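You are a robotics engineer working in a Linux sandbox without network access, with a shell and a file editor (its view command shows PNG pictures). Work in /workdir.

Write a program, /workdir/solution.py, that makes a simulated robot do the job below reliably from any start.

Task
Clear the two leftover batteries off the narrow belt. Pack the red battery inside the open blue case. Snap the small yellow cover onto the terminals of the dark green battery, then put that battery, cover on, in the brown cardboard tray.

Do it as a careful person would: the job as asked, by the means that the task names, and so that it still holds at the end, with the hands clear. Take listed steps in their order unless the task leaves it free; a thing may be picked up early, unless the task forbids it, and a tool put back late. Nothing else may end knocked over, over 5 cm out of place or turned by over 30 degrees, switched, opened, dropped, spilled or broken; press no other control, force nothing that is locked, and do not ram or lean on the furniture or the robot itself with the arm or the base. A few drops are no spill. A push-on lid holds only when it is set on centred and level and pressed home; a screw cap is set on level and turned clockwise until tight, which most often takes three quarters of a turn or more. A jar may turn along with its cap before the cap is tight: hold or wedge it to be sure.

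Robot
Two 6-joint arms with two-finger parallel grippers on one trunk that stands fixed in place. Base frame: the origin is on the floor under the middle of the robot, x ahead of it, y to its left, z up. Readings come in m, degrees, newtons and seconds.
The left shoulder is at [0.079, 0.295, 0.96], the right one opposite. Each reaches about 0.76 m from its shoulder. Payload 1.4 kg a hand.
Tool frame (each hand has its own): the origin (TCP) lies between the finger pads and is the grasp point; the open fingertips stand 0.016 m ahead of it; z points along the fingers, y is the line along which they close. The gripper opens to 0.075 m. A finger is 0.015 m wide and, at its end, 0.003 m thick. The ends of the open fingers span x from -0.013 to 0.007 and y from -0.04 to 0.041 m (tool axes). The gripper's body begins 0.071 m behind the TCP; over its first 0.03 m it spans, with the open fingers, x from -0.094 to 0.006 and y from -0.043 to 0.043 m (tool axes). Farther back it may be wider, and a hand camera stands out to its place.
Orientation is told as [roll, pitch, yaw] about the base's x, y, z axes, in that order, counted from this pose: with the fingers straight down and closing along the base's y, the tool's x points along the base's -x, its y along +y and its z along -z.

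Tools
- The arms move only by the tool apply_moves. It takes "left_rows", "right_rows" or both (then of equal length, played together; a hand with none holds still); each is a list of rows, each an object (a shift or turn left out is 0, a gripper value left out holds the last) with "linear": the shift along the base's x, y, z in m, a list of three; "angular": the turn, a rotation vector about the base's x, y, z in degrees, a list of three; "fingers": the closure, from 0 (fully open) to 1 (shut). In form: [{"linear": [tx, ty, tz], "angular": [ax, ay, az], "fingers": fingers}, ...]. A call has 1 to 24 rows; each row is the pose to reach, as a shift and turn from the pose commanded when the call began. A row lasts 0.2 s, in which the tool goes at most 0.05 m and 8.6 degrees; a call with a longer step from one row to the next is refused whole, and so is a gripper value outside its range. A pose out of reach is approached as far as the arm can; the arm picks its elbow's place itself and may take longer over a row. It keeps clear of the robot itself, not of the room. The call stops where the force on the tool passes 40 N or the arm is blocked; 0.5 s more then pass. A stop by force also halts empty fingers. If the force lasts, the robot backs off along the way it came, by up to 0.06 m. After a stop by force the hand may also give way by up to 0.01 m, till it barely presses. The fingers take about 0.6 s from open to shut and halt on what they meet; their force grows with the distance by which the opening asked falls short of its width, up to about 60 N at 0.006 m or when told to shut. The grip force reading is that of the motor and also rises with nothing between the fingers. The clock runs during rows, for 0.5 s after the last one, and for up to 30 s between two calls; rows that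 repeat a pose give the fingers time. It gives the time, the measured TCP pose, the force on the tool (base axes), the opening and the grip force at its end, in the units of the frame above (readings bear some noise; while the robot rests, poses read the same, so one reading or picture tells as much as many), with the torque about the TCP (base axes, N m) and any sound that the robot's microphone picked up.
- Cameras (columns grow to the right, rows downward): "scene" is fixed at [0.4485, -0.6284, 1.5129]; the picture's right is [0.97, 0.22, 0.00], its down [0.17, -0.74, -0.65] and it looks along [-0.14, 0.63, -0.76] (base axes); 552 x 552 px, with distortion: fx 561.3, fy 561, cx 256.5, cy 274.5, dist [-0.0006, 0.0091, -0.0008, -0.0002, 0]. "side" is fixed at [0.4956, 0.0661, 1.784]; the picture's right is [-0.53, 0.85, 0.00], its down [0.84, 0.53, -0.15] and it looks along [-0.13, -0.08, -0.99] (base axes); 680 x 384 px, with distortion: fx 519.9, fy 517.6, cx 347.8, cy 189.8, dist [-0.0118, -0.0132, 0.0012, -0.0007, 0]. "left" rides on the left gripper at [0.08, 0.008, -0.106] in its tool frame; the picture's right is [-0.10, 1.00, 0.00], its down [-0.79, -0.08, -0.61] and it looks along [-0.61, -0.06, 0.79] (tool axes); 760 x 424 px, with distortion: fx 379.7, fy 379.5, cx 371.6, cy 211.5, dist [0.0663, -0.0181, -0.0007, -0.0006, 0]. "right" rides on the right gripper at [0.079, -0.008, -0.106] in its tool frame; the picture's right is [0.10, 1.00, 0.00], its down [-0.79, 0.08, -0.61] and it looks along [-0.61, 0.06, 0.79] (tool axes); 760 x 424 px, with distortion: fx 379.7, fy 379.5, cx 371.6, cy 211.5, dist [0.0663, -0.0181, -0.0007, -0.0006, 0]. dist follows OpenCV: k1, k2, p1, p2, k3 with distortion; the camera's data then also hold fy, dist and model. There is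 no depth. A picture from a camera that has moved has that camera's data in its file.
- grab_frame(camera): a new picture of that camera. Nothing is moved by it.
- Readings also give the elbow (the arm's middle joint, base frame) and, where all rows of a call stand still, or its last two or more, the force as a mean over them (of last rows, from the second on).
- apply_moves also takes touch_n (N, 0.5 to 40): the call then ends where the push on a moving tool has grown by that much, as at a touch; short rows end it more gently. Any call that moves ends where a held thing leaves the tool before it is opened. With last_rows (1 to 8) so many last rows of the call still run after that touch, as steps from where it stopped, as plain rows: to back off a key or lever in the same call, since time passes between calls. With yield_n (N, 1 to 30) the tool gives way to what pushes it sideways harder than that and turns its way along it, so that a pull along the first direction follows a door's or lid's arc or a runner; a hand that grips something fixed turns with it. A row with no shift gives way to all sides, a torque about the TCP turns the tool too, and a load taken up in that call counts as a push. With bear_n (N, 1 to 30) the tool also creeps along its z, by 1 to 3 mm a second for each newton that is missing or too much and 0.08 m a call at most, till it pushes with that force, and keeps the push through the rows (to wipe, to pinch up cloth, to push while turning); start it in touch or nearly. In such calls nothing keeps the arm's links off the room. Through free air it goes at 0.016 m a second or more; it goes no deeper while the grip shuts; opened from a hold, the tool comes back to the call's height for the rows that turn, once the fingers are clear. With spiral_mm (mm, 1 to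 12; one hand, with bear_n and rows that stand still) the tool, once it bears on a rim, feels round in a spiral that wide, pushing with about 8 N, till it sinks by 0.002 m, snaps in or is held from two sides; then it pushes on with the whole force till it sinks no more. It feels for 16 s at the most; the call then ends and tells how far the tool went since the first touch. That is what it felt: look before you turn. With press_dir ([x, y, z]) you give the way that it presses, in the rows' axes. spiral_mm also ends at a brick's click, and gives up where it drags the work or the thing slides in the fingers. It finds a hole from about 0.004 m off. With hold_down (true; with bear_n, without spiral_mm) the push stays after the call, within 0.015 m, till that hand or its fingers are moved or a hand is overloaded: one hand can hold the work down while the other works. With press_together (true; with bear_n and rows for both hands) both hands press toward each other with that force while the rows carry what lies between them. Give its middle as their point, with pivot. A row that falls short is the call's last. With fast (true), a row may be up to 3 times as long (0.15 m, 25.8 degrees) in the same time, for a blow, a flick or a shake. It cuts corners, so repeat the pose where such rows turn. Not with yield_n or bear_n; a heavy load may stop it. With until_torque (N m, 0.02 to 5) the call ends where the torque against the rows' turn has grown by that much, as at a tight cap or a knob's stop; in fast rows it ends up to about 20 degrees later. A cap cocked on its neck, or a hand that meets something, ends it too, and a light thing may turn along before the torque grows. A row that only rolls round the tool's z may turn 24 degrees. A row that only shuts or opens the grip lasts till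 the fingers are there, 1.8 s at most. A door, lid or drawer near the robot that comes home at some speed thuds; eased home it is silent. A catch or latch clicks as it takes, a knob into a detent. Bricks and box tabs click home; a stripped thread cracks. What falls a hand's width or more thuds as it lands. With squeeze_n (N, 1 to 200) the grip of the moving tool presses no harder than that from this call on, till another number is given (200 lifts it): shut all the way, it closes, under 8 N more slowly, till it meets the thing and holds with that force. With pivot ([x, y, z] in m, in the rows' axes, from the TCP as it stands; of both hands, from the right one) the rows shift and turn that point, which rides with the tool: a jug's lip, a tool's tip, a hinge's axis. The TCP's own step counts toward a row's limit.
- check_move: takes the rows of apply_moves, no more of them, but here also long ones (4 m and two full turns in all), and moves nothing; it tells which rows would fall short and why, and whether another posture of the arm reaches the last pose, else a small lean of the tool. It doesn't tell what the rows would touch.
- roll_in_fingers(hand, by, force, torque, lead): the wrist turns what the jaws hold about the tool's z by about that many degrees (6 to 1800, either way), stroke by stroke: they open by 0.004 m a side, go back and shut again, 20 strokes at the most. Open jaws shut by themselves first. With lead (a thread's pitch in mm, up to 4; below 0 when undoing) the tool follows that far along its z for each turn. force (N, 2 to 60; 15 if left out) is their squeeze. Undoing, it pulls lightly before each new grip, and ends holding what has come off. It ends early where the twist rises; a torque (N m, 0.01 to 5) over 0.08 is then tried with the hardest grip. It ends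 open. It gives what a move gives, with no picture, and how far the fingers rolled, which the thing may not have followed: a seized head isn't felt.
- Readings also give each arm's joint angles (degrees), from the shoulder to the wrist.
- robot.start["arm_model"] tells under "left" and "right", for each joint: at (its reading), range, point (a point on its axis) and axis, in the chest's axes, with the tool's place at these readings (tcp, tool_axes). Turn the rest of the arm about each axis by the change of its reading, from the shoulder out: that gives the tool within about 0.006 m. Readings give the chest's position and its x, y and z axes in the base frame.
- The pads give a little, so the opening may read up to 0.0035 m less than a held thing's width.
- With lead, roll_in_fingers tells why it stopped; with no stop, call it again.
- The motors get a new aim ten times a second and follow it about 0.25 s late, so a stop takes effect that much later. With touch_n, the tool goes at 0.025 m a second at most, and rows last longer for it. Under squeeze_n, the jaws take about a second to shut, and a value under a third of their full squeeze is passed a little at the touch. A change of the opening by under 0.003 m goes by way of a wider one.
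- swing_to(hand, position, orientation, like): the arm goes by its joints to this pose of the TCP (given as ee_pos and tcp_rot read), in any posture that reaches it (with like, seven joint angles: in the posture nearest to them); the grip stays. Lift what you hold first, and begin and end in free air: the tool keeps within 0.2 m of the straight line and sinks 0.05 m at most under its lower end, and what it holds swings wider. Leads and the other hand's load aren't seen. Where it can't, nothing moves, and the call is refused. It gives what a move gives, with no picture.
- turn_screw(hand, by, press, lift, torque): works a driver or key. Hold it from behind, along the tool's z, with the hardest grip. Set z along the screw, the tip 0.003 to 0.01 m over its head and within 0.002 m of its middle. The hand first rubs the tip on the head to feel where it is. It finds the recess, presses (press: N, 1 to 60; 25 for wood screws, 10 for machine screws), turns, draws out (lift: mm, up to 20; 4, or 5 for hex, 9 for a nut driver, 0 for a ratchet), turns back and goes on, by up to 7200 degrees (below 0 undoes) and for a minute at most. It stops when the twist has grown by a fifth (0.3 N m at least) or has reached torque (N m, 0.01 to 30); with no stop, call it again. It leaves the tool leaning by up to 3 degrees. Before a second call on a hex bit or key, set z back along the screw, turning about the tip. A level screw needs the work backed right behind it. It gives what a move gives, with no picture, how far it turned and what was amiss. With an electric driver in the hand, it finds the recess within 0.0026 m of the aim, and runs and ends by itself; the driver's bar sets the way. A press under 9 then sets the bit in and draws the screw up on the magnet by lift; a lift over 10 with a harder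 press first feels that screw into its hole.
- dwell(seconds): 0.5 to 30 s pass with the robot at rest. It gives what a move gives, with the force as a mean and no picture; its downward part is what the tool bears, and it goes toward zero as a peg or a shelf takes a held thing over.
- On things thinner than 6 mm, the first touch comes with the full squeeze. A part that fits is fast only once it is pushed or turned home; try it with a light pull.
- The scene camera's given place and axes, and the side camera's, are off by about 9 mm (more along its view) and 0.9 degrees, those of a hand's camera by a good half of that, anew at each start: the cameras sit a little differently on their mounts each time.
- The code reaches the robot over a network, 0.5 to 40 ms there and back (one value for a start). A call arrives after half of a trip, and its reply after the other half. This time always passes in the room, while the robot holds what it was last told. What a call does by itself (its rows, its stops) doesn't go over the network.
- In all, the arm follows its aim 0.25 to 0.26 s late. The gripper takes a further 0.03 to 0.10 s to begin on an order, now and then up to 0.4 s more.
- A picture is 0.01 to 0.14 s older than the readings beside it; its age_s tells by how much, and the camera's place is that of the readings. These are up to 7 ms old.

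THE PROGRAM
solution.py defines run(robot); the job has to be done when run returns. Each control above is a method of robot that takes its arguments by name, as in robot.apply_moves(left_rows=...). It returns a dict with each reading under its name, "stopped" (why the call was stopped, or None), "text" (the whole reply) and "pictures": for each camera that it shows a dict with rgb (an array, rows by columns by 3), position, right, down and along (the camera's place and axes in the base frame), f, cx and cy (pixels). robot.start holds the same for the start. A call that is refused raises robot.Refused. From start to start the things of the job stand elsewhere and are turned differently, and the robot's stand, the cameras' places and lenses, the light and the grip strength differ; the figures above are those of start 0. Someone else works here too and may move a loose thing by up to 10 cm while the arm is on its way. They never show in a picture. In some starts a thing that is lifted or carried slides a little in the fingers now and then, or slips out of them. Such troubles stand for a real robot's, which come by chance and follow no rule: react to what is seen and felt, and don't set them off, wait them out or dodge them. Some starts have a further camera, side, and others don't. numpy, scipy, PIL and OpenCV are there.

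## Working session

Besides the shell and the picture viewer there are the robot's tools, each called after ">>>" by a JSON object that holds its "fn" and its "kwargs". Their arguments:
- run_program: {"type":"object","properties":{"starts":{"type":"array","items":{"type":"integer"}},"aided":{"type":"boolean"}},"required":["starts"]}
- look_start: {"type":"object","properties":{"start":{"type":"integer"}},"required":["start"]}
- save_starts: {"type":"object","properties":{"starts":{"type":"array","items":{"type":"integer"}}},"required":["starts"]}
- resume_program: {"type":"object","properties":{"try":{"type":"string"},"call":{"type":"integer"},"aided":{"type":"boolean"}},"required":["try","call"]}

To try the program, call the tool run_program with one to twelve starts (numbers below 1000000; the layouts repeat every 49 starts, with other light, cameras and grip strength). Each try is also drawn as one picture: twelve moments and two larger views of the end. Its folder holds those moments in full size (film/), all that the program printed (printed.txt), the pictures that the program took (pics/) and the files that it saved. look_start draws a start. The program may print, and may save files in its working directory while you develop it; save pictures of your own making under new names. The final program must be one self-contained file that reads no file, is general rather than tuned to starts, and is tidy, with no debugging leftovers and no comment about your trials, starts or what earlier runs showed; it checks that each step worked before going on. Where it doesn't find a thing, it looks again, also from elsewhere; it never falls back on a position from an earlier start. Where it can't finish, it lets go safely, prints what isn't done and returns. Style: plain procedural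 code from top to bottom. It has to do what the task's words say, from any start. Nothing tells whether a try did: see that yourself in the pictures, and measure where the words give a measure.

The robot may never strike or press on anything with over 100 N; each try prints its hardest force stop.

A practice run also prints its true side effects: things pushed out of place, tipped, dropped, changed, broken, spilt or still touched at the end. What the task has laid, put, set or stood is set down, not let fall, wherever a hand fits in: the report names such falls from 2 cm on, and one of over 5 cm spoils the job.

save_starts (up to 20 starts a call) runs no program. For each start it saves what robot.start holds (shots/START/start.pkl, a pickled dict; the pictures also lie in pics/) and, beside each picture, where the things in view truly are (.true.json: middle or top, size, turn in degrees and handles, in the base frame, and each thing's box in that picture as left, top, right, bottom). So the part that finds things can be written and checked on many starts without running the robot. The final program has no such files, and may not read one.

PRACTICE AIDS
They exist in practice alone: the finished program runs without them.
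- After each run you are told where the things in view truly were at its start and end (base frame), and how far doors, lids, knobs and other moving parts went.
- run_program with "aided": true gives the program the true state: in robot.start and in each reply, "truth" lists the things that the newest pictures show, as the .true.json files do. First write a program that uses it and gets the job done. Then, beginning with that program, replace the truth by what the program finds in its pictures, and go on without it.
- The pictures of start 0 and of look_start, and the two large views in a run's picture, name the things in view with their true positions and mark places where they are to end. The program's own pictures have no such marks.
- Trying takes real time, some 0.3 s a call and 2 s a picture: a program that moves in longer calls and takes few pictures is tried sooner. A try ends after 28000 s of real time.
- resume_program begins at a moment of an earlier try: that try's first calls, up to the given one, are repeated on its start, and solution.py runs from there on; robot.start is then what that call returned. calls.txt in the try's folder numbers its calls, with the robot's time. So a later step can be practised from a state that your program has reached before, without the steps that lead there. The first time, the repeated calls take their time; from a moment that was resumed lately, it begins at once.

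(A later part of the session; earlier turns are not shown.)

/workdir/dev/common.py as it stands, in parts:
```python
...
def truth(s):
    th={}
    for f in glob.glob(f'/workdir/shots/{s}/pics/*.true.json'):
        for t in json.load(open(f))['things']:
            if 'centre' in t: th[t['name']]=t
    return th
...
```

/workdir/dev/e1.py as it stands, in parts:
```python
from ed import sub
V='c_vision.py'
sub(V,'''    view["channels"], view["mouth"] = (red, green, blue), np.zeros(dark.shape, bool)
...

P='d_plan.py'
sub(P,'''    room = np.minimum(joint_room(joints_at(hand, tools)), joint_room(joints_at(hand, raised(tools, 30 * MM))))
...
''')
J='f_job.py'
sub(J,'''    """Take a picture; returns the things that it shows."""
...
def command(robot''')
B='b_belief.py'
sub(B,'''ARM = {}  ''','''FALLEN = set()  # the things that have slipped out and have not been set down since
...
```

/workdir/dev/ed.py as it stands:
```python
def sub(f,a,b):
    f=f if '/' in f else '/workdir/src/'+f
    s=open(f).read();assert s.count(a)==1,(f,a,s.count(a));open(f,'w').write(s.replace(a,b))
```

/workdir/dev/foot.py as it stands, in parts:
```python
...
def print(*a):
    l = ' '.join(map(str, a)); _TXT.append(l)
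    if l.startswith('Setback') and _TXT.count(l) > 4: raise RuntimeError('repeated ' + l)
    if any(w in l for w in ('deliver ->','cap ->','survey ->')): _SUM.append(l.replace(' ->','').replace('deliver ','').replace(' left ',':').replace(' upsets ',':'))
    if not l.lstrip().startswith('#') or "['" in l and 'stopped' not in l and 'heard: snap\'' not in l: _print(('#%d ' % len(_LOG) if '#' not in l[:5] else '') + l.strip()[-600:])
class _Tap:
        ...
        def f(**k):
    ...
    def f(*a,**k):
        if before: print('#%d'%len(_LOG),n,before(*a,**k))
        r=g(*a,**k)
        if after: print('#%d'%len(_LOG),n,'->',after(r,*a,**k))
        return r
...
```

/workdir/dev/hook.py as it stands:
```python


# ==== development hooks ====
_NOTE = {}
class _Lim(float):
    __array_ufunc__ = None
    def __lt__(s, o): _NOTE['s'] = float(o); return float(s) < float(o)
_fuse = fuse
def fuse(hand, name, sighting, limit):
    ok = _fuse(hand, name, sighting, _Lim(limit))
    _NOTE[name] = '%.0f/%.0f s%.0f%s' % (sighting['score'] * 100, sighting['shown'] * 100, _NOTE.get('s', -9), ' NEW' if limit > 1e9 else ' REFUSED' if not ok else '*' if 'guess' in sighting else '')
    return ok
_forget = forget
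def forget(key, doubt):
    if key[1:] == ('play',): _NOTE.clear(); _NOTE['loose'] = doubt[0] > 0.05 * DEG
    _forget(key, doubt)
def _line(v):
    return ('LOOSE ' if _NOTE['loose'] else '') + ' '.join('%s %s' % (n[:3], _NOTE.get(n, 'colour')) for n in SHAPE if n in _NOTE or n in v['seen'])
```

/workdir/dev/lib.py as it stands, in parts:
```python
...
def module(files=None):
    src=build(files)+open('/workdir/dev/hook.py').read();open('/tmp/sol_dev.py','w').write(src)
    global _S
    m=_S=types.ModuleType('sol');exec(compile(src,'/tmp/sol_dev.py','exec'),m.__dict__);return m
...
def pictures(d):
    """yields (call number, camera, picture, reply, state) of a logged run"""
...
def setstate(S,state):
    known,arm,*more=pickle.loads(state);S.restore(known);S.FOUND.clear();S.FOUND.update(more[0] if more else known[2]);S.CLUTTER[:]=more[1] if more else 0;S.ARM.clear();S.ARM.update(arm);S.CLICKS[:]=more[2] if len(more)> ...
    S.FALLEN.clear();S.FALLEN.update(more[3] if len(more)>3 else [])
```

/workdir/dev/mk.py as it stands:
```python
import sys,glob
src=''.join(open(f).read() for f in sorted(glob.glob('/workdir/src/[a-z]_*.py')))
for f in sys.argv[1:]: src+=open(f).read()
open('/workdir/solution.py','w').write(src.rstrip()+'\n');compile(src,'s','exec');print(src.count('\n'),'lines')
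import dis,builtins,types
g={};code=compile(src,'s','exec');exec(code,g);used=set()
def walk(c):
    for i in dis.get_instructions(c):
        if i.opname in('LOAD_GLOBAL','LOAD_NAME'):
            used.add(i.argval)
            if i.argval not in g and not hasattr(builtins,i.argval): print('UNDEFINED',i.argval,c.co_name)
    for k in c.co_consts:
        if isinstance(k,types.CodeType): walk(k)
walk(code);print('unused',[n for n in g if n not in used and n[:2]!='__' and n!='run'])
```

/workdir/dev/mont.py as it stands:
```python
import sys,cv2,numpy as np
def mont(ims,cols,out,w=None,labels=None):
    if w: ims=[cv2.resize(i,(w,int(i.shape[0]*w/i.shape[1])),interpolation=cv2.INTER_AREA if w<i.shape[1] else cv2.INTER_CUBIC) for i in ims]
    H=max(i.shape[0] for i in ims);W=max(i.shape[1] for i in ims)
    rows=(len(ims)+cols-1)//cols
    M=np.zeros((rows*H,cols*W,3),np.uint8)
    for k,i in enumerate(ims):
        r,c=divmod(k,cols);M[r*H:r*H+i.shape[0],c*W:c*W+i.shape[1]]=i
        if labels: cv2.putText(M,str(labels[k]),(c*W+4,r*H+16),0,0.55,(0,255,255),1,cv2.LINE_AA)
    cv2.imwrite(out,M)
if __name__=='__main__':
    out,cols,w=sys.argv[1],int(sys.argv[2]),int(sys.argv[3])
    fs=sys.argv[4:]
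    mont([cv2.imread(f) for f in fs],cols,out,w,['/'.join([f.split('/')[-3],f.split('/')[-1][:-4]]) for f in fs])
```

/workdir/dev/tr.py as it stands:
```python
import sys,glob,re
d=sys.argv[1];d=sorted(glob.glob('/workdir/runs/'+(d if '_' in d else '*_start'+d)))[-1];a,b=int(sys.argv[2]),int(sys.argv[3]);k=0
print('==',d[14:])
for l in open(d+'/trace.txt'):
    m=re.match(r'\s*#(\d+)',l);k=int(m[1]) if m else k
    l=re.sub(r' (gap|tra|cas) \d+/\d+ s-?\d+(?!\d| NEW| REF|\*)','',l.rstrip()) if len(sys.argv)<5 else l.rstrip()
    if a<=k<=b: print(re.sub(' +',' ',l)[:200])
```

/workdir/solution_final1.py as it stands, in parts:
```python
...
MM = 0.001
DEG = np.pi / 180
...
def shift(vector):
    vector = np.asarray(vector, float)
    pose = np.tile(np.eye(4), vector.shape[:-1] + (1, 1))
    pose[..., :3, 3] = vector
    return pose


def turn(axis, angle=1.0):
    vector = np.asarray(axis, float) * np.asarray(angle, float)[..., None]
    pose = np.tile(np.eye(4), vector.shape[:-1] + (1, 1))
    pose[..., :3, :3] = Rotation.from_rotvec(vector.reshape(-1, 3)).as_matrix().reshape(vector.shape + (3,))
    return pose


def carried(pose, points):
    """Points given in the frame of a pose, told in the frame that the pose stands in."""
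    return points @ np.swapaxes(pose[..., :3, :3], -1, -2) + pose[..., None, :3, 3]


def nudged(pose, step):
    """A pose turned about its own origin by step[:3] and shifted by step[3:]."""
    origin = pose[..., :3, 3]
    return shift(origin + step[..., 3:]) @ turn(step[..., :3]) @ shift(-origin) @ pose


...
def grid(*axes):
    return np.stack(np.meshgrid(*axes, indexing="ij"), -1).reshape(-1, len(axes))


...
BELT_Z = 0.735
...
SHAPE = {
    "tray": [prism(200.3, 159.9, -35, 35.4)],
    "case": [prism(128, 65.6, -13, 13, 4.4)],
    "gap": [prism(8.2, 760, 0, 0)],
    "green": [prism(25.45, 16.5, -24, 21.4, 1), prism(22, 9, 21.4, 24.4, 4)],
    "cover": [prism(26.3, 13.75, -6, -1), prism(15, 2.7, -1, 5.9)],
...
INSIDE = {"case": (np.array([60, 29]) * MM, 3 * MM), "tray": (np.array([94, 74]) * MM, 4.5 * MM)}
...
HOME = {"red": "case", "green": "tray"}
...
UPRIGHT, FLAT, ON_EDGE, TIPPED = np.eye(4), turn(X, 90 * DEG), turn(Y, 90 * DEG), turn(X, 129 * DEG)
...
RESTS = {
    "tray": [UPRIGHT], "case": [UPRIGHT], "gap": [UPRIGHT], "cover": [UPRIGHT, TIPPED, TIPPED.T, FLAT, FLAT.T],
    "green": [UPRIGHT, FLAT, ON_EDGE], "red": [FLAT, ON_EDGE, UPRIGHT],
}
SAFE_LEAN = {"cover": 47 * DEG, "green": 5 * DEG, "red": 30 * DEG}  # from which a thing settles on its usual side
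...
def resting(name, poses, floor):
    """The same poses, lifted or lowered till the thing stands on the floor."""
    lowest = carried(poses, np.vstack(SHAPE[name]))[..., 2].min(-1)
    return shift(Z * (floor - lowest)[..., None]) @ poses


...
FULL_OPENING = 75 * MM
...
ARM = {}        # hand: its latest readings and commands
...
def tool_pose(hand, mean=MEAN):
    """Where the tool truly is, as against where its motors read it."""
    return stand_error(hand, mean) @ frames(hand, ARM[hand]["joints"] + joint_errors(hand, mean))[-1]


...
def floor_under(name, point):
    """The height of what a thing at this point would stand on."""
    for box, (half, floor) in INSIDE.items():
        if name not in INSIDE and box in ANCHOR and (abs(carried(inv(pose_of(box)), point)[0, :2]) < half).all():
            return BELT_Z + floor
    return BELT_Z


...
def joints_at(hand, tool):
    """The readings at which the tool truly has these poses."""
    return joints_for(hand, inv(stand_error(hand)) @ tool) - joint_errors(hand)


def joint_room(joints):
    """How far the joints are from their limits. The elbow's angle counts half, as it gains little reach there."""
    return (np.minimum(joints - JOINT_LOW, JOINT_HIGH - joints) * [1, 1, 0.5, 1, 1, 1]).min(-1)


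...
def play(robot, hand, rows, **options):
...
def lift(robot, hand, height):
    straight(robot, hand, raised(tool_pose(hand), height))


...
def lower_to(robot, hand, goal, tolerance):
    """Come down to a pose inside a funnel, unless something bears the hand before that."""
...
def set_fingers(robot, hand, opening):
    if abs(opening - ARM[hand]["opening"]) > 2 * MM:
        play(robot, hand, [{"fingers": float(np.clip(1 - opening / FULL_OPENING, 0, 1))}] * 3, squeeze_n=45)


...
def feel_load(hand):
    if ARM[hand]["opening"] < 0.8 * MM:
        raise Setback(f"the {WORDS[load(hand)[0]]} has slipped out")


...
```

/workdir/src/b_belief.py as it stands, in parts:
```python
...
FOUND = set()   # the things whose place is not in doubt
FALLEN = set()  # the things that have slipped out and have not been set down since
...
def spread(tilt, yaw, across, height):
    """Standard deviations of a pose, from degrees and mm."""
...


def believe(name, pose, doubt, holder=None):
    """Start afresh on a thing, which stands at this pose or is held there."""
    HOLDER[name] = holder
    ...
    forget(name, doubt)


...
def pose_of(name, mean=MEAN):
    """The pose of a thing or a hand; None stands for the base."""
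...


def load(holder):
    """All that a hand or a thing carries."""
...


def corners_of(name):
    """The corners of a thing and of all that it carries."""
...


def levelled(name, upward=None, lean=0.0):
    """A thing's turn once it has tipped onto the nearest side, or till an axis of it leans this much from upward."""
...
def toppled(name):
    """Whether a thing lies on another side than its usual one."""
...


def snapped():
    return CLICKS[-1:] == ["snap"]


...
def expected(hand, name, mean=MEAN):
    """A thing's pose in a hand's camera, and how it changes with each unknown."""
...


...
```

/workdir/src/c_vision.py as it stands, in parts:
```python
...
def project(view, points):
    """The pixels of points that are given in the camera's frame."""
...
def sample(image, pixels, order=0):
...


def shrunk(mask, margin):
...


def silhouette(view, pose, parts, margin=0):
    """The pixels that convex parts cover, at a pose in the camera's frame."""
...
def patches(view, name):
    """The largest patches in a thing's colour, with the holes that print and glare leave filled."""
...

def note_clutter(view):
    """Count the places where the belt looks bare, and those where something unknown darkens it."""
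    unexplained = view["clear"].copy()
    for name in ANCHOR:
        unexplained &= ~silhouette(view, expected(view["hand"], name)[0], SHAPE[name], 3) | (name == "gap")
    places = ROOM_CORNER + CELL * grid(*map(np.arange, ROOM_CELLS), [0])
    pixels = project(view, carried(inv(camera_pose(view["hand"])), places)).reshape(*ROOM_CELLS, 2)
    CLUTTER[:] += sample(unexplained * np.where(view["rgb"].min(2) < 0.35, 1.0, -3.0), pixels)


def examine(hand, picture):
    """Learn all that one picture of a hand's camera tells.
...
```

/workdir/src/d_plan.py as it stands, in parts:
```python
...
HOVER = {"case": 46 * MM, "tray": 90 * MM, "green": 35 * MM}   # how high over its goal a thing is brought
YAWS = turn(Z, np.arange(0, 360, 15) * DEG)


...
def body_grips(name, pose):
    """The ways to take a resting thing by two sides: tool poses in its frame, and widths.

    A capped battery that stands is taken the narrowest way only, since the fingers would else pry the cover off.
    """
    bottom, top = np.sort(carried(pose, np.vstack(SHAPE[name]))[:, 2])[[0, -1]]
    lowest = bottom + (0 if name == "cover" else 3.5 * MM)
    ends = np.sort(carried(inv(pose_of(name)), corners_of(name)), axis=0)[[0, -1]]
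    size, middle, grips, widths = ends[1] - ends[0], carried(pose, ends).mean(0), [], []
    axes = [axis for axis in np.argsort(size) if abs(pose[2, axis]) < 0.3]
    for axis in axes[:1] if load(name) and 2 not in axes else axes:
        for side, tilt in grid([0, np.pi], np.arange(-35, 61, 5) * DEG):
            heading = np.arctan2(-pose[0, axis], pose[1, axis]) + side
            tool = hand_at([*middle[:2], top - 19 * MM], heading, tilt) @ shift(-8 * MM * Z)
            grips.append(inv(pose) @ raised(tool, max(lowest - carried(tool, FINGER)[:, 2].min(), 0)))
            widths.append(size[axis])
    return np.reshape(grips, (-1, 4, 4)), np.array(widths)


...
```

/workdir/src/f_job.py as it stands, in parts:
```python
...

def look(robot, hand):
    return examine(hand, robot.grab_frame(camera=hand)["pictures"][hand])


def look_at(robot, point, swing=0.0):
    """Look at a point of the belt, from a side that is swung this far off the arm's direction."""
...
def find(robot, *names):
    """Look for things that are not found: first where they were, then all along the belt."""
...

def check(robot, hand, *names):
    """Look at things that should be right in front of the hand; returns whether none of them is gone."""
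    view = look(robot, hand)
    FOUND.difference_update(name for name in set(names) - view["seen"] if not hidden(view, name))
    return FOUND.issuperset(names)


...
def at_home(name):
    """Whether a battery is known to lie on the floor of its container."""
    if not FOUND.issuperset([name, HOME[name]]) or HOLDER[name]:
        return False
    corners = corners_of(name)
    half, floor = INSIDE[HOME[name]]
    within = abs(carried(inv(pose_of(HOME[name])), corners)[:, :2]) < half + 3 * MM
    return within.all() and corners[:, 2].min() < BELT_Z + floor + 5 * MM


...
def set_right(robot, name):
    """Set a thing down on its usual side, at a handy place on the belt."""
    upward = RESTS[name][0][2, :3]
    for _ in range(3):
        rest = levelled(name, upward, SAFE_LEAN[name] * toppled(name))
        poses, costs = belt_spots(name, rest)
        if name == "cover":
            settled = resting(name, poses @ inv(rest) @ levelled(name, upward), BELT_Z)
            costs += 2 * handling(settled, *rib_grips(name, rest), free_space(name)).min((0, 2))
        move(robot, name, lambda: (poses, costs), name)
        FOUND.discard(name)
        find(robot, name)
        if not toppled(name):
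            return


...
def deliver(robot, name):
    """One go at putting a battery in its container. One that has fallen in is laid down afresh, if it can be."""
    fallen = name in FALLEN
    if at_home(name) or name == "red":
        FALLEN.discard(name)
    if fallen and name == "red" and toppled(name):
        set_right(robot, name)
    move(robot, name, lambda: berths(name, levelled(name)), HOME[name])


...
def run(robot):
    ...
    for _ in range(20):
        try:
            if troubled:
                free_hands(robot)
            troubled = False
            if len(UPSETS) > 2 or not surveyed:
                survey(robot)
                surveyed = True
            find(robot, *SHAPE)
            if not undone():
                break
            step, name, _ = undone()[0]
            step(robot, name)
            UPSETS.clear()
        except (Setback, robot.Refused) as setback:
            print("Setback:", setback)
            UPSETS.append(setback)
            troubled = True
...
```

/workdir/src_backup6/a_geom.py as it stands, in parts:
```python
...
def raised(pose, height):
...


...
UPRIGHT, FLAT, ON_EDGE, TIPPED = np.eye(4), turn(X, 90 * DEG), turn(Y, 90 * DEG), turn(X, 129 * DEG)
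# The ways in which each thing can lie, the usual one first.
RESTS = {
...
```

```bash
cd /workdir/dev; P=../runs/034_start702115/pics; python3 mont.py m.png 3 500 $P/0{48,54,58,65,76,78}_left.png $P/1{61,73,77}_left.png; python3 tr.py 035_start702115 140 190 | cut -c1-150
```

```text
== 035_start702115
#140 lower_to -> [ 0.3 -0.2 -0.1] tilt 0.1 lag 0.7 Fz 1.0
 #141 r [ 0.7 -0.2 -0.2] gre 86/73 s2 cov colour
#143 grasp -> opening 16.3
 #145 r [-0.1 0.2 0.2] LOOSE gre colour
#145 best_goal -> (0.539 -0.269 0.775 h20 t15)
 #146 ['stopped in row 7 (right hand): the held thing left the tool; the commanded pose is now the measured one']
Setback: stopped in row 7 (right hand): the held thing left the tool; the commanded pose is now the measured one
 #152 r [-0.3 -0.4 0.2] gre 77/100 s0 NEW cov colour
#152 best_grip -> green 1.8 right w17 (0.490 -0.124 0.756 h103 t10)
#152 best_grip -> green 1.8 right w17 (0.490 -0.124 0.756 h103 t10)
 #154 r [ 0.6 -0. -0.2] gre 68/96 s0 cov colour
#154 best_grip -> green 1.0 right w17 (0.490 -0.124 0.756 h102 t10)
#159 lower_to -> [ 1.2 -1.5 -2.4] tilt 0.5 lag 0.5 Fz 1.0
 #160 r [ 0. -0.4 -0.4] gre 68/81 s1
#167 lower_to -> [ 0.6 -0. -0.6] tilt 0.0 lag 0.4 Fz 0.7
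 #168 r [0. 0.2 0.2] gre colour
#170 grasp -> opening 16.3
 #172 r [-0.2 -0.1 -0.3] gre 75/21 s0 cov colour
#172 best_goal -> (0.540 -0.262 0.759 h-75 t10)
 #175 r [-1.4 -0.1 0.2] LOOSE gre colour cov colour
#175 best_goal -> (0.540 -0.262 0.759 h-71 t10)
#177 lower_to -> [-0.6 -1.8 0.1] tilt 0.5 lag 0.6 Fz 1.0
 #178 r [ 1.1 -0.1 -0.1] LOOSE gre 64/27 s0 cov colour
#181 lower_to -> [ 0.3 0.5 -3.6] tilt 0.1 lag 0.6 Fz -0.4
 #183 ['heard: pop']
#184 touch_down -> [-0.3 0.8 0.4] tilt 0.1 lag 1.5 Fz 3.7
 #186 ['heard: snap']
 #188 r [-0.8 -0. -0.1] gre 72/91 s0 cov colour
#188 deliver -> green left 0
```

View /workdir/dev/m.png

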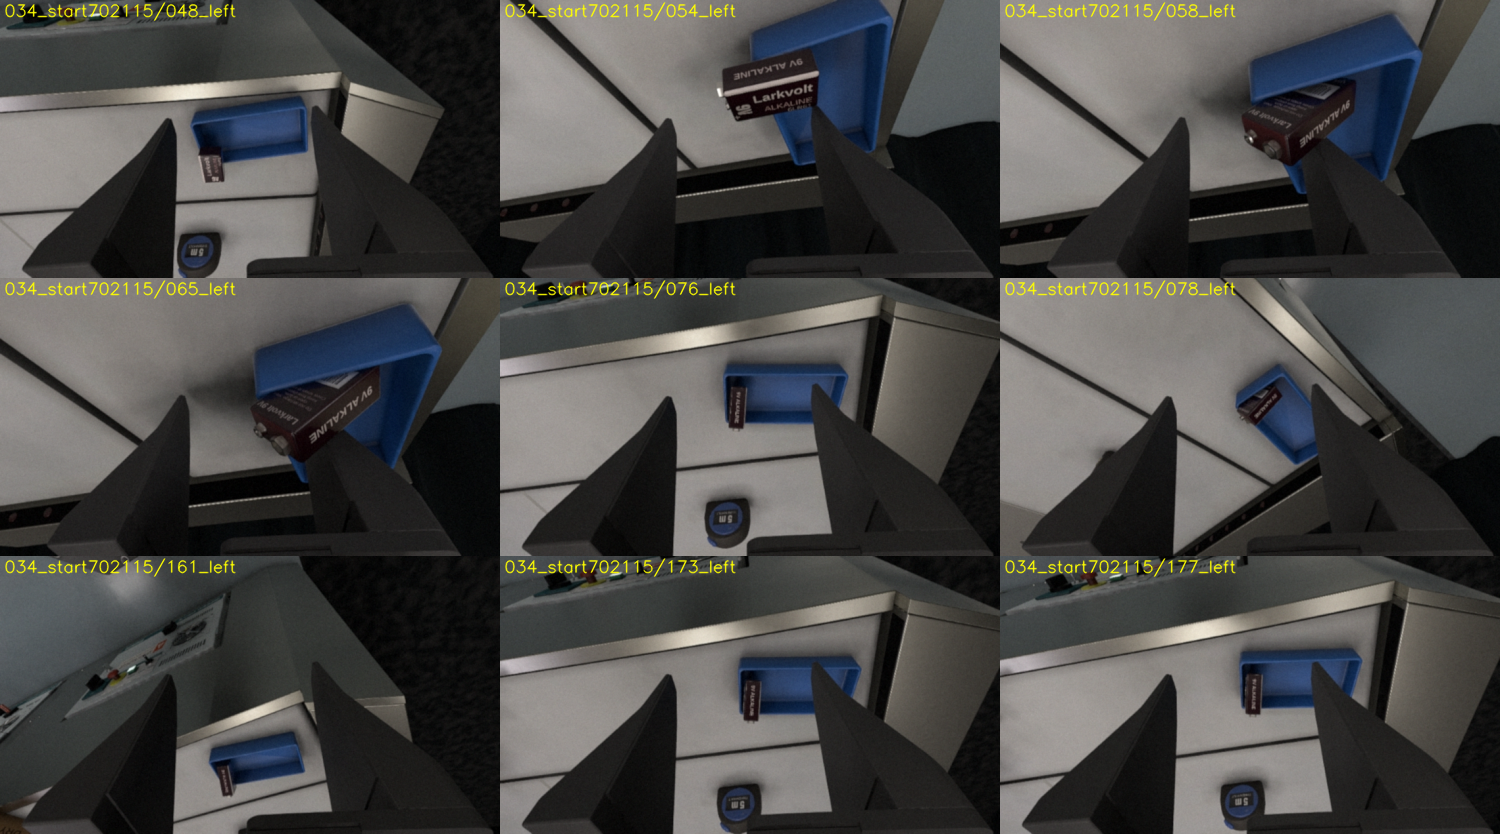

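```bash
cd /workdir/dev; cp -r ../src ../src_backup7; cat drop.py x5.py; python3 - <<'E'
from ed import sub
sub('b_belief.py','''def snapped():''','''def propped(name, pose):
    """Whether a thing at this pose leans on something or lies on a rim."""
    level = max(abs(pose[2, :3] @ rest[2, :3]) for rest in RESTS[name]) > np.cos(14 * DEG)
    return not level or pose[2, 3] > resting(name, pose, BELT_Z + 13 * MM)[2, 3]


def snapped():''')
sub('c_vision.py','''def note_clutter(view):''','''def fit_freely(views, name):
    """A battery's pose in its container's frame, however tilted, and how well its edges keep to its colour there."""
    (half, floor), outer = INSIDE[HOME[name]], SHAPE[HOME[name]][0].max(0)
    marks = grid(*[np.linspace(-1, 1, 4)] * 3)
    marks = marks[(abs(marks) == 1).sum(1) > 1] * (SHAPE[name][0].max(0) - MM)
    votes = [cv2.GaussianBlur(np.maximum(np.any(patches(view, name), 0), 0.5 * ~view["clear"]), (0, 0), 1.5)
             for view in views]

    def rate(poses):
        points = carried(poses, marks)
        within, low = (abs(points[..., :2]) < half).all(-1), points[..., 2] < outer[2]
        solid = (abs(points) < outer).all(-1) & ~within | (points[..., 2] < floor * within - outer[2])
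        total = -3.0 * solid
        for view, vote in zip(views, votes):
            pixels = project(view, carried(view["container"], points))
            behind_wall = low & (sample(view["mouth"][name], pixels) != within)
            total += np.where(behind_wall, 0.5, sample(vote, pixels)) / len(views)
        return total.mean(-1)
    dice = np.random.default_rng(0)
    poses = np.repeat([inv(pose_of(HOME[name])) @ pose_of(name)], 1000, 0)
    scores = np.full(len(poses), -np.inf)
    for reach in np.geomspace(1, 0.015, 60):
        others = nudged(poses, reach * spread(70, 70, 20, 15) * dice.normal(size=(len(poses), 6)))
        rivals = rate(others)
        poses, scores = np.where((rivals > scores)[:, None, None], others, poses), np.maximum(rivals, scores)
        kept = np.resize(np.argsort(-scores)[:-100], len(poses))
        poses, scores = poses[kept], scores[kept]
    return poses[0], scores[0]


def note_clutter(view):''')
sub('d_plan.py','''    bottom, top = np.sort(carried(pose, np.vstack(SHAPE[name]))[:, 2])[[0, -1]]
''','''    corners = carried(pose, np.vstack(SHAPE[name]))
    bottom, top = np.sort(corners[:, 2])[[0, -1]]
''')
sub('d_plan.py','''    axes = [axis for axis in np.argsort(size) if abs(pose[2, axis]) < 0.3]
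''','''    if propped(name, pose):
        middle = np.average(corners, 0, corners[:, 2] - bottom)
        lowest = min(top - 11 * MM, corners_of("case")[:, 2].max() + 6 * MM)
    axes = [axis for axis in np.argsort(size) if abs(pose[2, axis]) <= max(0.3, abs(pose[2, :3]).min())]
''')
sub('d_plan.py','''pry the cover off.
''','''pry the cover off.
    One that is propped up is taken by the part that stands out over the case's rim.
''')
sub('f_job.py','''        look(robot, hand)


def survey''','''        return look(robot, hand)


def survey''')
sub('f_job.py','''def check(robot, hand, *names):''','''def inspect(robot, name):
    """Look from three sides at a battery that has fallen near its container, since it may be propped up on the rim."""
    box, views = HOME[name], []
    find(robot, box)
    if (abs(inv(pose_of(box)) @ pose_of(name))[:2, 3] > INSIDE[box][0] + 45 * MM).any():
        return
    point = pose_of(name)[:2, 3]
    for swing in (55, 0, -55):
        view = look_at(robot, point, swing * DEG)
        views += [dict(view, container=expected(view["hand"], box)[0])] if view else []
    pose, score = fit_freely(views, name)
    pose = max(pose_of(box) @ pose @ turn(Z, np.array([0, np.pi])), key=lambda pose: pose[2, :3] @ FLAT[2, :3])
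    if score > 0.55 and propped(name, pose):
        believe(name, pose, spread(5, 5, 2, 2))
        FOUND.add(name)


def check(robot, hand, *names):''')
sub('f_job.py','''    corners = corners_of(name)
    half, floor = INSIDE[HOME[name]]
    within = abs(carried(inv(pose_of(HOME[name])), corners)[:, :2]) < half + 3 * MM
    return within.all() and corners[:, 2].min() < BELT_Z + floor + 5 * MM
''','''    corners = carried(inv(pose_of(HOME[name])), corners_of(name))
    return (abs(corners[:, :2]) < INSIDE[HOME[name]][0] + 3 * MM).all() and not propped(name, pose_of(name))
''')
sub('f_job.py','''        rest = levelled(name, upward, SAFE_LEAN[name] * toppled(name))
''','''        rest = levelled(name, upward, SAFE_LEAN[name] * toppled(name))
        if propped(name, pose_of(name)):
            rest = levelled(name)
''')
sub('f_job.py','''    if at_home(name) or name == "red":
''','''    if at_home(name) or name == "red" and not propped(name, pose_of(name)):
''')
sub('f_job.py','''            find(robot, *SHAPE)
''','''            if "red" in FALLEN:
                inspect(robot, "red")
            find(robot, *SHAPE)
''')
E
awk 'length>120{print FILENAME": "FNR}' ../src/*.py; python3 - <<'E'
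import pickle,glob
st,L=pickle.load(open('/workdir/runs/035_start702115/log.pkl','rb'))
print([t for x in L if x[0]=='grab_frame' for t in x[2]['truth'] if t['name']=='block battery'][-1])
E
```

```text
# ==== development: self-inflicted drops and shifted beliefs ====
_travel = travel; _undone = undone
def undone(): return [s for s in _undone() if not (_SKIPRED and s[1] == 'red')]
def travel(robot, hand, goal):
    what = '+'.join(load(hand))
    if _DROPS and _DROPS[0][0] == what:
        _, part, height, tilt = _DROPS.pop(0); start = tool_pose(hand)
        mid = nudged(start, part * difference(goal, start))
        if height: mid = raised(mid, start[2, 3] + height * MM - mid[2, 3])
        _travel(robot, hand, mid @ turn(X, tilt * DEG))
        print('DROP', what)
        play(robot, hand, [{'fingers': float(1 - (ARM[hand]['opening'] + (16 if tilt else 6) * MM) / FULL_OPENING)}] * 4)
        set_fingers(robot, hand, 0)
        feel_load(hand)
    _travel(robot, hand, goal)
_cap = cap
def cap(robot, name):
    if _DROPS and _DROPS[0][0] == 'green':
        spots = belt_spots(name, UPRIGHT)
        return move(robot, name, lambda: spots, name)
    _cap(robot, name)
_MAXPICS = 130; _SKIPRED = True; _DROPS = [('green', 0.0, 0, 30), ('cover', 0.3, 70, -25), ('green+cover', 0.3, 0, 25)]
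{'name': 'block battery', 'centre': [0.512, 0.298, 0.748], 'size': [0.026, 0.048, 0.017], 'yaw': 96.0, 'tilt': 0, 'foot_top_z': [0.739, 0.756]}
```

```bash
cd /workdir/dev; cat > rim.py <<'E'


# ==== development: red battery let go over the rim ====
_travel = travel; _undone = undone; _LEFT = [4]; _MAXPICS = 150; _RNG = np.random.default_rng()
def undone(): return [s for s in _undone() if s[1] == 'red']
def travel(robot, hand, goal):
    if load(hand) == ['red'] and _LEFT[0]:
        at = goal @ inv(tool_pose(hand)) @ pose_of('red')
        if floor_under('red', at[:3, 3]) > BELT_Z:
            _LEFT[0] -= 1
            for _ in range(99):
                p = np.array([_RNG.uniform(-62, 62), _RNG.choice([-1, 1]) * _RNG.uniform(16, 36), 0]) if _RNG.random() < .75 else np.array([_RNG.choice([-1, 1]) * _RNG.uniform(48, 64), _RNG.uniform(-30, 30), 0])
                mid = shift((carried(pose_of('case'), p * MM)[0] - at[:3, 3]) * [1, 1, 0] - 6 * MM * Z) @ goal
                if joint_room(joints_at(hand, mid)) > 0: break
            _travel(robot, hand, mid)
            play(robot, hand, [{'fingers': float(1 - (ARM[hand]['opening'] + 8 * MM) / FULL_OPENING)}] * 4)
            lift(robot, hand, 20 * MM)
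            set_fingers(robot, hand, 0)
            feel_load(hand)
    _travel(robot, hand, goal)
_ff = fit_freely
def fit_freely(views, name):
    r = _ff(views, name); _NOTE2[:] = [pose_of('case') @ r[0], r[1], len(views)]; return r
_NOTE2 = []; _inspect = inspect
def inspect(robot, name):
    _NOTE2.clear(); _inspect(robot, name); t = robot.truth.get('block battery'); c = robot.truth.get('battery case')
    if _NOTE2 and t and c:
        P = _NOTE2[0]; z = np.sort(carried(P, SHAPE['red'][0])[:, 2])[[0, -1]]
        print('FREE %.2f/%d' % tuple(_NOTE2[1:]), 'P' * int(propped('red', P)), (P[:3, 3] - pose_of('case')[:3, 3] - t['centre'] + c['centre']) * 1e3, np.round((z - BELT_Z) * 1e3), np.round((np.array(t['foot_top_z']) - BELT_Z) * 1e3))
_pr = print
def print(*a):
    if 'slipped out' in ' '.join(map(str, a)): _TXT.append('drop')
    else: _pr(*a)
E
python3 mk.py hook.py foot.py rim.py
```

```text
1624 lines
unused ['_N']
```

>>> {"fn": "run_program", "kwargs": {"starts": [43,140,141,142], "aided": true}}

```text
start 43: the program ran to its end; ended at 230 s after 131 calls; force stops 0; side effects: none; picture: runs/036_start43/film.png
truly, at the start (base frame, m): block battery middle [0.616, 0.137, 0.744], turned 79.0 degrees; blue battery case top [0.511, 0.299, 0.738], turned 95.0 degrees; used battery middle [0.483, -0.08, 0.759], turned 92.0 degrees; shipping tray top [0.545, -0.269, 0.74], turned 108.0 degrees; terminal cover middle [0.52, -0.1, 0.741], turned -90.0 degrees; shipping tray middle [0.545, -0.269, 0.771], turned 108.0 degrees; battery case middle [0.511, 0.299, 0.748], turned 95.0 degrees
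truly, at the end (base frame, m): block battery middle [0.516, 0.284, 0.748], turned -164.0 degrees; blue battery case top [0.511, 0.299, 0.738], turned 95.0 degrees; used battery middle [0.483, -0.08, 0.759], turned 92.0 degrees; shipping tray top [0.545, -0.269, 0.74], turned 108.0 degrees; battery case middle [0.511, 0.299, 0.748], turned 95.0 degrees; tape measure middle [0.75, 0.192, 0.768], turned -90.0 degrees; shipping tray middle [0.545, -0.269, 0.771], turned 108.0 degrees; terminal cover middle [0.52, -0.1, 0.741], turned -90.0 degrees
truly, parts that move: infeed mode selector turns from -35 (shut) to 35 (open) degrees: -35 at the start, -35 to -35 on the way, -35 at the end; infeed start button slides from 0 (shut) to 3 (open) mm: -0 at the start, -0 to -0 on the way, -0 at the end
#16 Setback: the red battery is not where it was
#57 FREE 0.88/3 P [-3.6 -5.2 11.4] [ 1. 47.] [ 4. 21.]
#63 Setback: the red battery lies on another side than it seemed to
#72 FREE 0.89/3 P [-3.7 -5.3 11.4] [ 1. 47.] [ 4. 21.]
#74 Setback: the red battery lies on another side than it seemed to
#93 FREE 0.88/3 P [-4.4 -6.2 11.8] [ 2. 48.] [ 4. 21.]
#99 Setback: the red battery lies on another side than it seemed to
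#108 FREE 0.88/3 P [-3.9 -4.9 11.4] [ 1. 47.] [ 4. 21.]
#110 Setback: the red battery lies on another side than it seemed to
#129 FREE 0.88/3 P [-4.5 -6.1 11.6] [ 2. 47.] [ 4. 21.]
#131 print:1545 < print:1624 < run:1504 < run:1587 RuntimeError('repeated Setback: the red battery lies on another side than it seemed to')
#10 survey:0 #51 survey:0 #87 survey:0 #123 survey:0 | calls 131 pics 44 cpu 47

start 140: the program ran to its end; ended at 403 s after 259 calls; force stops 0; side effects: none; picture: runs/036_start140/film.png
truly, at the start (base frame, m): block battery middle [0.423, -0.031, 0.744], turned 131.0 degrees; blue battery case top [0.43, 0.134, 0.738], turned 73.0 degrees; used battery middle [0.5, -0.05, 0.759], turned -30.0 degrees; shipping tray top [0.459, -0.312, 0.74], turned -103.0 degrees; shipping tray middle [0.459, -0.312, 0.771], turned -103.0 degrees; terminal cover middle [0.42, -0.15, 0.741], turned -90.0 degrees; battery case middle [0.43, 0.134, 0.748], turned 73.0 degrees
truly, at the end (base frame, m): block battery middle [0.39, 0.184, 0.748], turned -10.0 degrees; blue battery case top [0.43, 0.134, 0.738], turned 73.0 degrees; used battery middle [0.5, -0.05, 0.759], turned -30.0 degrees; shipping tray top [0.459, -0.312, 0.74], turned -103.0 degrees; battery case middle [0.43, 0.134, 0.748], turned 73.0 degrees; shipping tray middle [0.459, -0.312, 0.771], turned -103.0 degrees; tape measure middle [0.65, 0.088, 0.768], turned -90.0 degrees; terminal cover middle [0.42, -0.15, 0.741], turned -90.0 degrees; infeed mode selector middle [0.33, -0.013, 0.395], turned to -35.0 degrees (shut -35.0, open 35.0)
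truly, parts that move: infeed start button slides from 0 (shut) to 3 (open) mm: -0 at the start, -0 to -0 on the way, -0 at the end; infeed mode selector turns from -35 (shut) to 35 (open) degrees: -35 at the start, -35 to -35 on the way, -35 at the end; infeed emergency stop slides from 0 (shut) to 6 (open) mm: 0 at the start, 0 to 0 on the way, 0 at the end; infeed main switch turns from 0 (shut) to 90 (open) degrees: 90 at the start, 90 to 90 on the way, 90 at the end
#12 Setback: the red battery is not where it was
#53 FREE 0.78/3 P [-5.1 -2.6  9.8] [-1. 47.] [ 0. 26.]
#66 Setback: the fingers have missed the red battery
#76 FREE 0.83/3 P [-6.2 -2.9  9.6] [-1. 47.] [ 0. 26.]
#89 Setback: the fingers have missed the red battery
#99 FREE 0.82/3 P [-5.9 -2.7  9.8] [-0. 47.] [ 0. 26.]
#106 Setback: the red battery has moved
#126 FREE 0.84/3 P [-6.1 -2.4  9.7] [-1. 46.] [ 0. 26.]
#132 Setback: the red battery has moved
#142 FREE 0.82/3 P [-5.5 -2.1  9.8] [-1. 47.] [ 0. 26.]
#155 Setback: the fingers have missed the red battery
#175 FREE 0.84/3 P [-6.4 -2.6  9.9] [-1. 47.] [ 0. 26.]
#187 Setback: the fingers have missed the red battery
#197 FREE 0.83/3 P [-6.2 -3.2  9.7] [-1. 47.] [ 0. 26.]
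#203 Setback: the red battery has moved
#223 FREE 0.83/3 P [-5.5 -2.8  9.5] [-1. 46.] [ 0. 26.]
#236 Setback: the red battery has moved
#246 FREE 0.81/3 P [-5.9 -2.3  9.7] [-1. 47.] [ 0. 26.]
#259 print:1545 < print:1624 < run:1504 < run:1587 RuntimeError('repeated Setback: the fingers have missed the red battery')
#10 survey:0 #47 survey:0 #120 survey:0 #169 survey:0 #217 survey:0 | calls 259 pics 76 cpu 86

start 141: the program ran to its end; ended at 178 s after 105 calls; force stops 0; side effects: none; picture: runs/036_start141/film.png
truly, at the start (base frame, m): block battery middle [0.616, 0.137, 0.744], turned 79.0 degrees; blue battery case top [0.511, 0.299, 0.738], turned 95.0 degrees; used battery middle [0.483, -0.08, 0.759], turned 92.0 degrees; shipping tray top [0.545, -0.269, 0.74], turned 108.0 degrees; battery case middle [0.511, 0.299, 0.748], turned 95.0 degrees; terminal cover middle [0.52, -0.1, 0.741], turned -90.0 degrees; shipping tray middle [0.545, -0.269, 0.771], turned 108.0 degrees
truly, at the end (base frame, m): block battery middle [0.513, 0.293, 0.752], turned 95.0 degrees; blue battery case top [0.51, 0.299, 0.738], turned 96.0 degrees; used battery middle [0.483, -0.08, 0.759], turned 92.0 degrees; shipping tray top [0.545, -0.269, 0.74], turned 108.0 degrees; battery case middle [0.51, 0.299, 0.748], turned 96.0 degrees; tape measure middle [0.75, 0.192, 0.768], turned -90.0 degrees; shipping tray middle [0.545, -0.269, 0.771], turned 108.0 degrees; terminal cover middle [0.52, -0.1, 0.741], turned -90.0 degrees
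truly, parts that move: infeed mode selector turns from -35 (shut) to 35 (open) degrees: -35 at the start, -35 to -35 on the way, -35 at the end; infeed start button slides from 0 (shut) to 3 (open) mm: -0 at the start, -0 to -0 on the way, -0 at the end; infeed emergency stop slides from 0 (shut) to 6 (open) mm: 0 at the start, 0 to 0 on the way, 0 at the end
#39 FREE 0.86/3 P [-3.8 -4.7  9.9] [ 1. 51.] [ 4. 30.]
#41 Setback: the red battery lies on another side than it seemed to
#60 FREE 0.85/3 P [-3.  -5.7  9.1] [ 1. 50.] [ 4. 30.]
#62 Setback: the red battery lies on another side than it seemed to
#71 FREE 0.85/3 P [-4.  -5.9  9.9] [ 1. 52.] [ 4. 30.]
#73 Setback: the red battery lies on another side than it seemed to
#92 FREE 0.85/3 P [-4.1 -4.9  9.4] [ 1. 51.] [ 4. 30.]
#94 Setback: the red battery lies on another side than it seemed to
#103 FREE 0.85/3 P [-3.6 -5.1  9.1] [ 1. 50.] [ 4. 30.]
#105 print:1545 < print:1624 < run:1504 < run:1587 RuntimeError('repeated Setback: the red battery lies on another side than it seemed to')
#10 survey:0 #54 survey:0 #86 survey:0 | calls 105 pics 36 cpu 38

start 142: the program ran to its end; ended at 190 s after 107 calls; force stops 0; side effects: none; picture: runs/036_start142/film.png
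truly, at the start (base frame, m): block battery middle [0.519, -0.026, 0.744], turned -77.0 degrees; blue battery case top [0.47, 0.278, 0.739], turned -47.0 degrees; used battery middle [0.465, 0.065, 0.759], turned 83.0 degrees; shipping tray top [0.506, -0.425, 0.739], turned -85.0 degrees; terminal cover middle [0.47, -0.15, 0.741], turned -90.0 degrees; battery case middle [0.47, 0.278, 0.749], turned -47.0 degrees; shipping tray middle [0.506, -0.425, 0.77], turned -85.0 degrees
truly, at the end (base frame, m): block battery middle [0.498, 0.26, 0.748], turned -140.0 degrees; blue battery case top [0.47, 0.277, 0.739], turned -46.0 degrees; used battery middle [0.465, 0.065, 0.759], turned 83.0 degrees; shipping tray top [0.506, -0.425, 0.739], turned -85.0 degrees; battery case middle [0.47, 0.277, 0.749], turned -46.0 degrees; tape measure middle [0.7, 0.161, 0.768], turned -90.0 degrees; shipping tray middle [0.506, -0.425, 0.77], turned -85.0 degrees; terminal cover middle [0.47, -0.15, 0.741], turned -90.0 degrees
truly, parts that move: infeed start button slides from 0 (shut) to 3 (open) mm: -0 at the start, -0 to -0 on the way, -0 at the end; infeed mode selector turns from -35 (shut) to 35 (open) degrees: -35 at the start, -35 to -35 on the way, -35 at the end; infeed emergency stop slides from 0 (shut) to 6 (open) mm: 0 at the start, 0 to 0 on the way, 0 at the end; infeed main switch turns from 0 (shut) to 90 (open) degrees: 90 at the start, 90 to 90 on the way, 90 at the end
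#41 FREE 0.97/3 P [-6.9  0.9 12.1] [ 2. 47.] [ 4. 22.]
#43 Setback: the red battery lies on another side than it seemed to
#62 FREE 0.95/3 P [-5.4  0.2 12.8] [ 2. 49.] [ 4. 22.]
#64 Setback: the red battery lies on another side than it seemed to
#73 FREE 0.95/3 P [-6.3  1.1 13.2] [ 2. 49.] [ 4. 22.]
#75 Setback: the red battery lies on another side than it seemed to
#94 FREE 0.95/3 P [-5.5  1.3 12.9] [ 2. 48.] [ 4. 22.]
#96 Setback: the red battery lies on another side than it seemed to
#105 FREE 0.95/3 P [-5.8  0.8 12.7] [ 2. 48.] [ 4. 22.]
#107 print:1545 < print:1624 < run:1504 < run:1587 RuntimeError('repeated Setback: the red battery lies on another side than it seemed to')
#10 survey:0 #56 survey:0 #88 survey:0 | calls 107 pics 36 cpu 45
```

```bash
cd /workdir/dev; python3 - <<'E'
from ed import sub
s=open('../src/c_vision.py').read()
a=s.index('def fit_freely');b=s.index('def note_clutter')
s=s[:a]+'''def fit_freely(views, name):
    """A battery's pose in its container's frame, however tilted, and how well it then fills its patch in all views."""
    (half, floor), outer = INSIDE[HOME[name]], SHAPE[HOME[name]][0].max(0)
    marks = grid(*[np.linspace(-1, 1, count) for count in (5, 4, 8)])
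    marks = marks[(abs(marks) == 1).sum(1) > 1] * SHAPE[name][0].max(0)
    compass = YAWS[:, :2, 0].T
    extents = [(np.argwhere(view["patch"].T) @ compass).max(0) for view in views]

    def rate(poses):
        points = carried(poses, marks)
        within, low = (abs(points[..., :2]) < half).all(-1), points[..., 2] < outer[2]
        misfit = np.maximum(floor * within - outer[2] - points[..., 2], 0).max(-1) / (10 * MM)
        for view, extent in zip(views, extents):
            pixels = project(view, carried(view["container"], points))
            shown = sample(view["clear"], pixels) & ~(low & (sample(view["mouth"][name], pixels) != within))
            misses = (pixels @ compass).max(1, where=shown[..., None], initial=-9999) - extent
            misfit += np.log1p((misses / 2) ** 2).mean(1) / len(views)
        return np.exp(-misfit)
    dice = np.random.default_rng(0)
    poses, scores = np.repeat([inv(pose_of(HOME[name])) @ pose_of(name)], 600, 0), np.zeros(600)
    for reach in np.geomspace(1, 0.015, 60):
        others = nudged(poses, reach * spread(70, 70, 20, 15) * dice.normal(size=(len(poses), 6)))
        rivals = rate(others)
        poses, scores = np.where((rivals > scores)[:, None, None], others, poses), np.maximum(rivals, scores)
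        kept = np.resize(np.argsort(-scores)[:-60], len(poses))
        poses, scores = poses[kept], scores[kept]
    return poses[0], scores[0]


'''+s[b:]
open('../src/c_vision.py','w').write(s)
sub('d_plan.py','YAWS = turn(Z, np.arange(0, 360, 15) * DEG)\n','')
sub('a_geom.py','# The ways in which each thing can lie','YAWS = turn(Z, np.arange(0, 360, 15) * DEG)\n# The ways in which each thing can lie')
sub('f_job.py','''        views += [dict(view, container=expected(view["hand"], box)[0])] if view else []
''','''        if view:
            view["container"] = expected(view["hand"], box)[0]
            about = silhouette(view, view["container"], SHAPE[box], 3)
            views += [dict(view, patch=patch) for patch in patches(view, name) if (patch & about).any()][:1]
    if len(views) < 2:
        return
''')
sub('/workdir/dev/rim.py','''                p = np.array([_RNG.uniform(-62, 62), _RNG.choice([-1, 1]) * _RNG.uniform(16, 36), 0]) if _RNG.random() < .75 else np.array([_RNG.choice([-1, 1]) * _RNG.uniform(48, 64), _RNG.uniform(-30, 30), 0])
                mid = shift((carried(pose_of('case'), p * MM)[0] - at[:3, 3]) * [1, 1, 0] - 6 * MM * Z) @ goal
''','''                p = np.array([_RNG.uniform(-52, 52), _RNG.choice([-1, 1]) * _RNG.uniform(22, 38), 0]) if _RNG.random() < .6 else np.array([_RNG.choice([-1, 1]) * _RNG.uniform(46, 60), _RNG.choice([-1, 1]) * _RNG.uniform(14, 28), 0])
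                mid = nudged(shift((carried(pose_of('case'), p * MM)[0] - at[:3, 3]) * [1, 1, 0]) @ goal, np.r_[0, 0, _RNG.uniform(-.6, .6), 0, 0, 0])
''')
sub('/workdir/dev/rim.py','''            _travel(robot, hand, mid)
''','''            _travel(robot, hand, mid); lower_to(robot, hand, raised(mid, -20 * MM), 2 * MM)
''')
sub('/workdir/dev/rim.py','lift(robot, hand, 20 * MM)','lift(robot, hand, 40 * MM)')
E
cat > ff.py <<'E'
# ff.py 'GLOB' [max per run]: free fits replayed on logged views
from lib import *
import re
np.set_printoptions(precision=1,suppress=True)
S=module();ims=[];mx=int(sys.argv[2]) if len(sys.argv)>2 else 99
for d in sorted(glob.glob('/workdir/runs/'+sys.argv[1])):
    ks=[int(m) for m in re.findall(r'#(\d+) FREE',open(d+'/printed.txt').read())]
    P=list(pictures(d.split('/')[-1]));last=None;n=0
    for K in ks:
        G=[x for x in P if x[0]<=K][-3:];T={t['name']:t for x in G for t in x[3]['truth']};t,c=T['block battery'],T['battery case']
        if last is not None and np.abs(np.subtract(t['centre'],last)).max()<.003 or n>=mx: continue
        last=t['centre'];n+=1;it=iter(G);got=[]
        def look_at(*a):
            k,cam,p,rep,state=next(it);setstate(S,state);return S.examine(cam,p())
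        S.look_at=look_at;S.find=lambda *a:None;setstate(S,G[0][4]);f=S.fit_freely
        def ff(views,name):
            r=f(views,name);got.append((views,r));return r
        S.fit_freely=ff;t0=time.time();S.inspect(None,'red');S.fit_freely=f
        if not got: print(d[-8:],K,'none',t['foot_top_z']);continue
        views,(pose,score)=got[0];Q=S.pose_of('case')@pose;z=np.sort(S.carried(Q,S.SHAPE['red'][0])[:,2])[[0,-1]]
        print(d[-8:],K,'%.2f/%d'%(score,len(views)),'P'*int(S.propped('red',Q)),(Q[:3,3]-S.pose_of('case')[:3,3]-t['centre']+c['centre'])*1e3,np.round((z-.735)*1e3),np.round((np.array(t['foot_top_z'])-.735)*1e3),'tilt %.0f/%s'%(np.degrees(np.arccos(abs(Q[2,1]))),t['tilt']),'%.0fs'%(time.time()-t0))
        for v in (views+views)[:3]:
            im=np.uint8(np.clip(v['rgb'],0,1)**.7*230)[:,:,::-1].copy();W=v['container']@pose;u=S.project(v,W[:3,3]);z=190/90
            im[v['patch']&~S.shrunk(v['patch'],1)]=(0,0,255)
            A=np.array([[z,0,95-z*u[0]],[0,z,95-z*u[1]]]);im=cv2.warpAffine(im,A,(190,190));h=cv2.convexHull(S.project(v,S.carried(W,S.SHAPE['red'][0])).astype(np.float32))[:,0]
            cv2.polylines(im,[np.int32((h@A[:,:2].T+A[:,2])*16)],True,(0,255,0),1,cv2.LINE_AA,4);ims.append(im)
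mont(ims,6,'m.png')
E
OMP_NUM_THREADS=1 timeout 500 python3 ff.py '036_*' 1
```

```text
start140 53 0.32/3 P [-0.7 -0.8  1.7] [ 0. 29.] [ 0. 26.] tilt 75/90 2s
start141 39 0.67/3  [-0.2 -1.8  1.5] [ 3. 33.] [ 4. 30.] tilt 80/90 2s
start142 41 0.43/3 P [-0.2 -1.1  2.9] [ 3. 27.] [ 4. 22.] tilt 16/180 2s
_start43 57 0.54/3 P [-0.5  0.2  3.6] [ 3. 30.] [ 4. 21.] tilt 28/180 1s
```

View /workdir/dev/m.png

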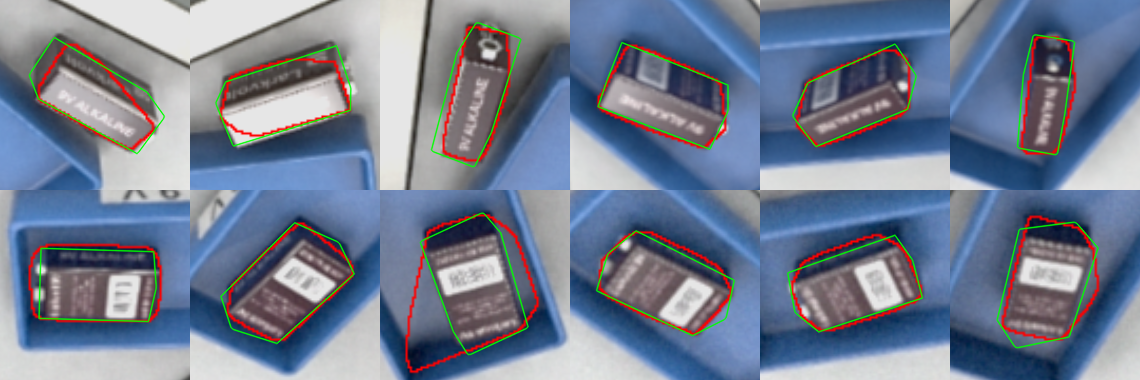

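```bash
cd /workdir/dev; python3 - <<'E'
from ed import sub
sub('c_vision.py','''        misfit = np.maximum(floor * within - outer[2] - points[..., 2], 0).max(-1) / (10 * MM)
''','''        sunk = np.maximum(floor * within - outer[2] - points[..., 2], 0).max(-1)
        misfit = sunk / (10 * MM) + abs(poses[:, 2, :2]).min(-1) / (30 * DEG)
''')
sub('b_belief.py','np.cos(14 * DEG)','np.cos(18 * DEG)')
E
OMP_NUM_THREADS=1 timeout 500 python3 ff.py '036_*' 1;python3 mk.py hook.py foot.py rim.py
```

```text
start140 53 0.28/3  [-1.2 -1.3 -0.1] [ 0. 26.] [ 0. 26.] tilt 90/90 2s
start141 39 0.58/3  [-0.8 -1.   3.8] [ 3. 38.] [ 4. 30.] tilt 90/90 2s
start142 41 0.42/3  [ 0.3 -0.6  1.8] [ 3. 25.] [ 4. 22.] tilt 6/180 2s
_start43 57 0.52/3  [ 0.7  0.3 -0.4] [ 3. 22.] [ 4. 21.] tilt 1/180 1s
1629 lines
unused ['_N']
```

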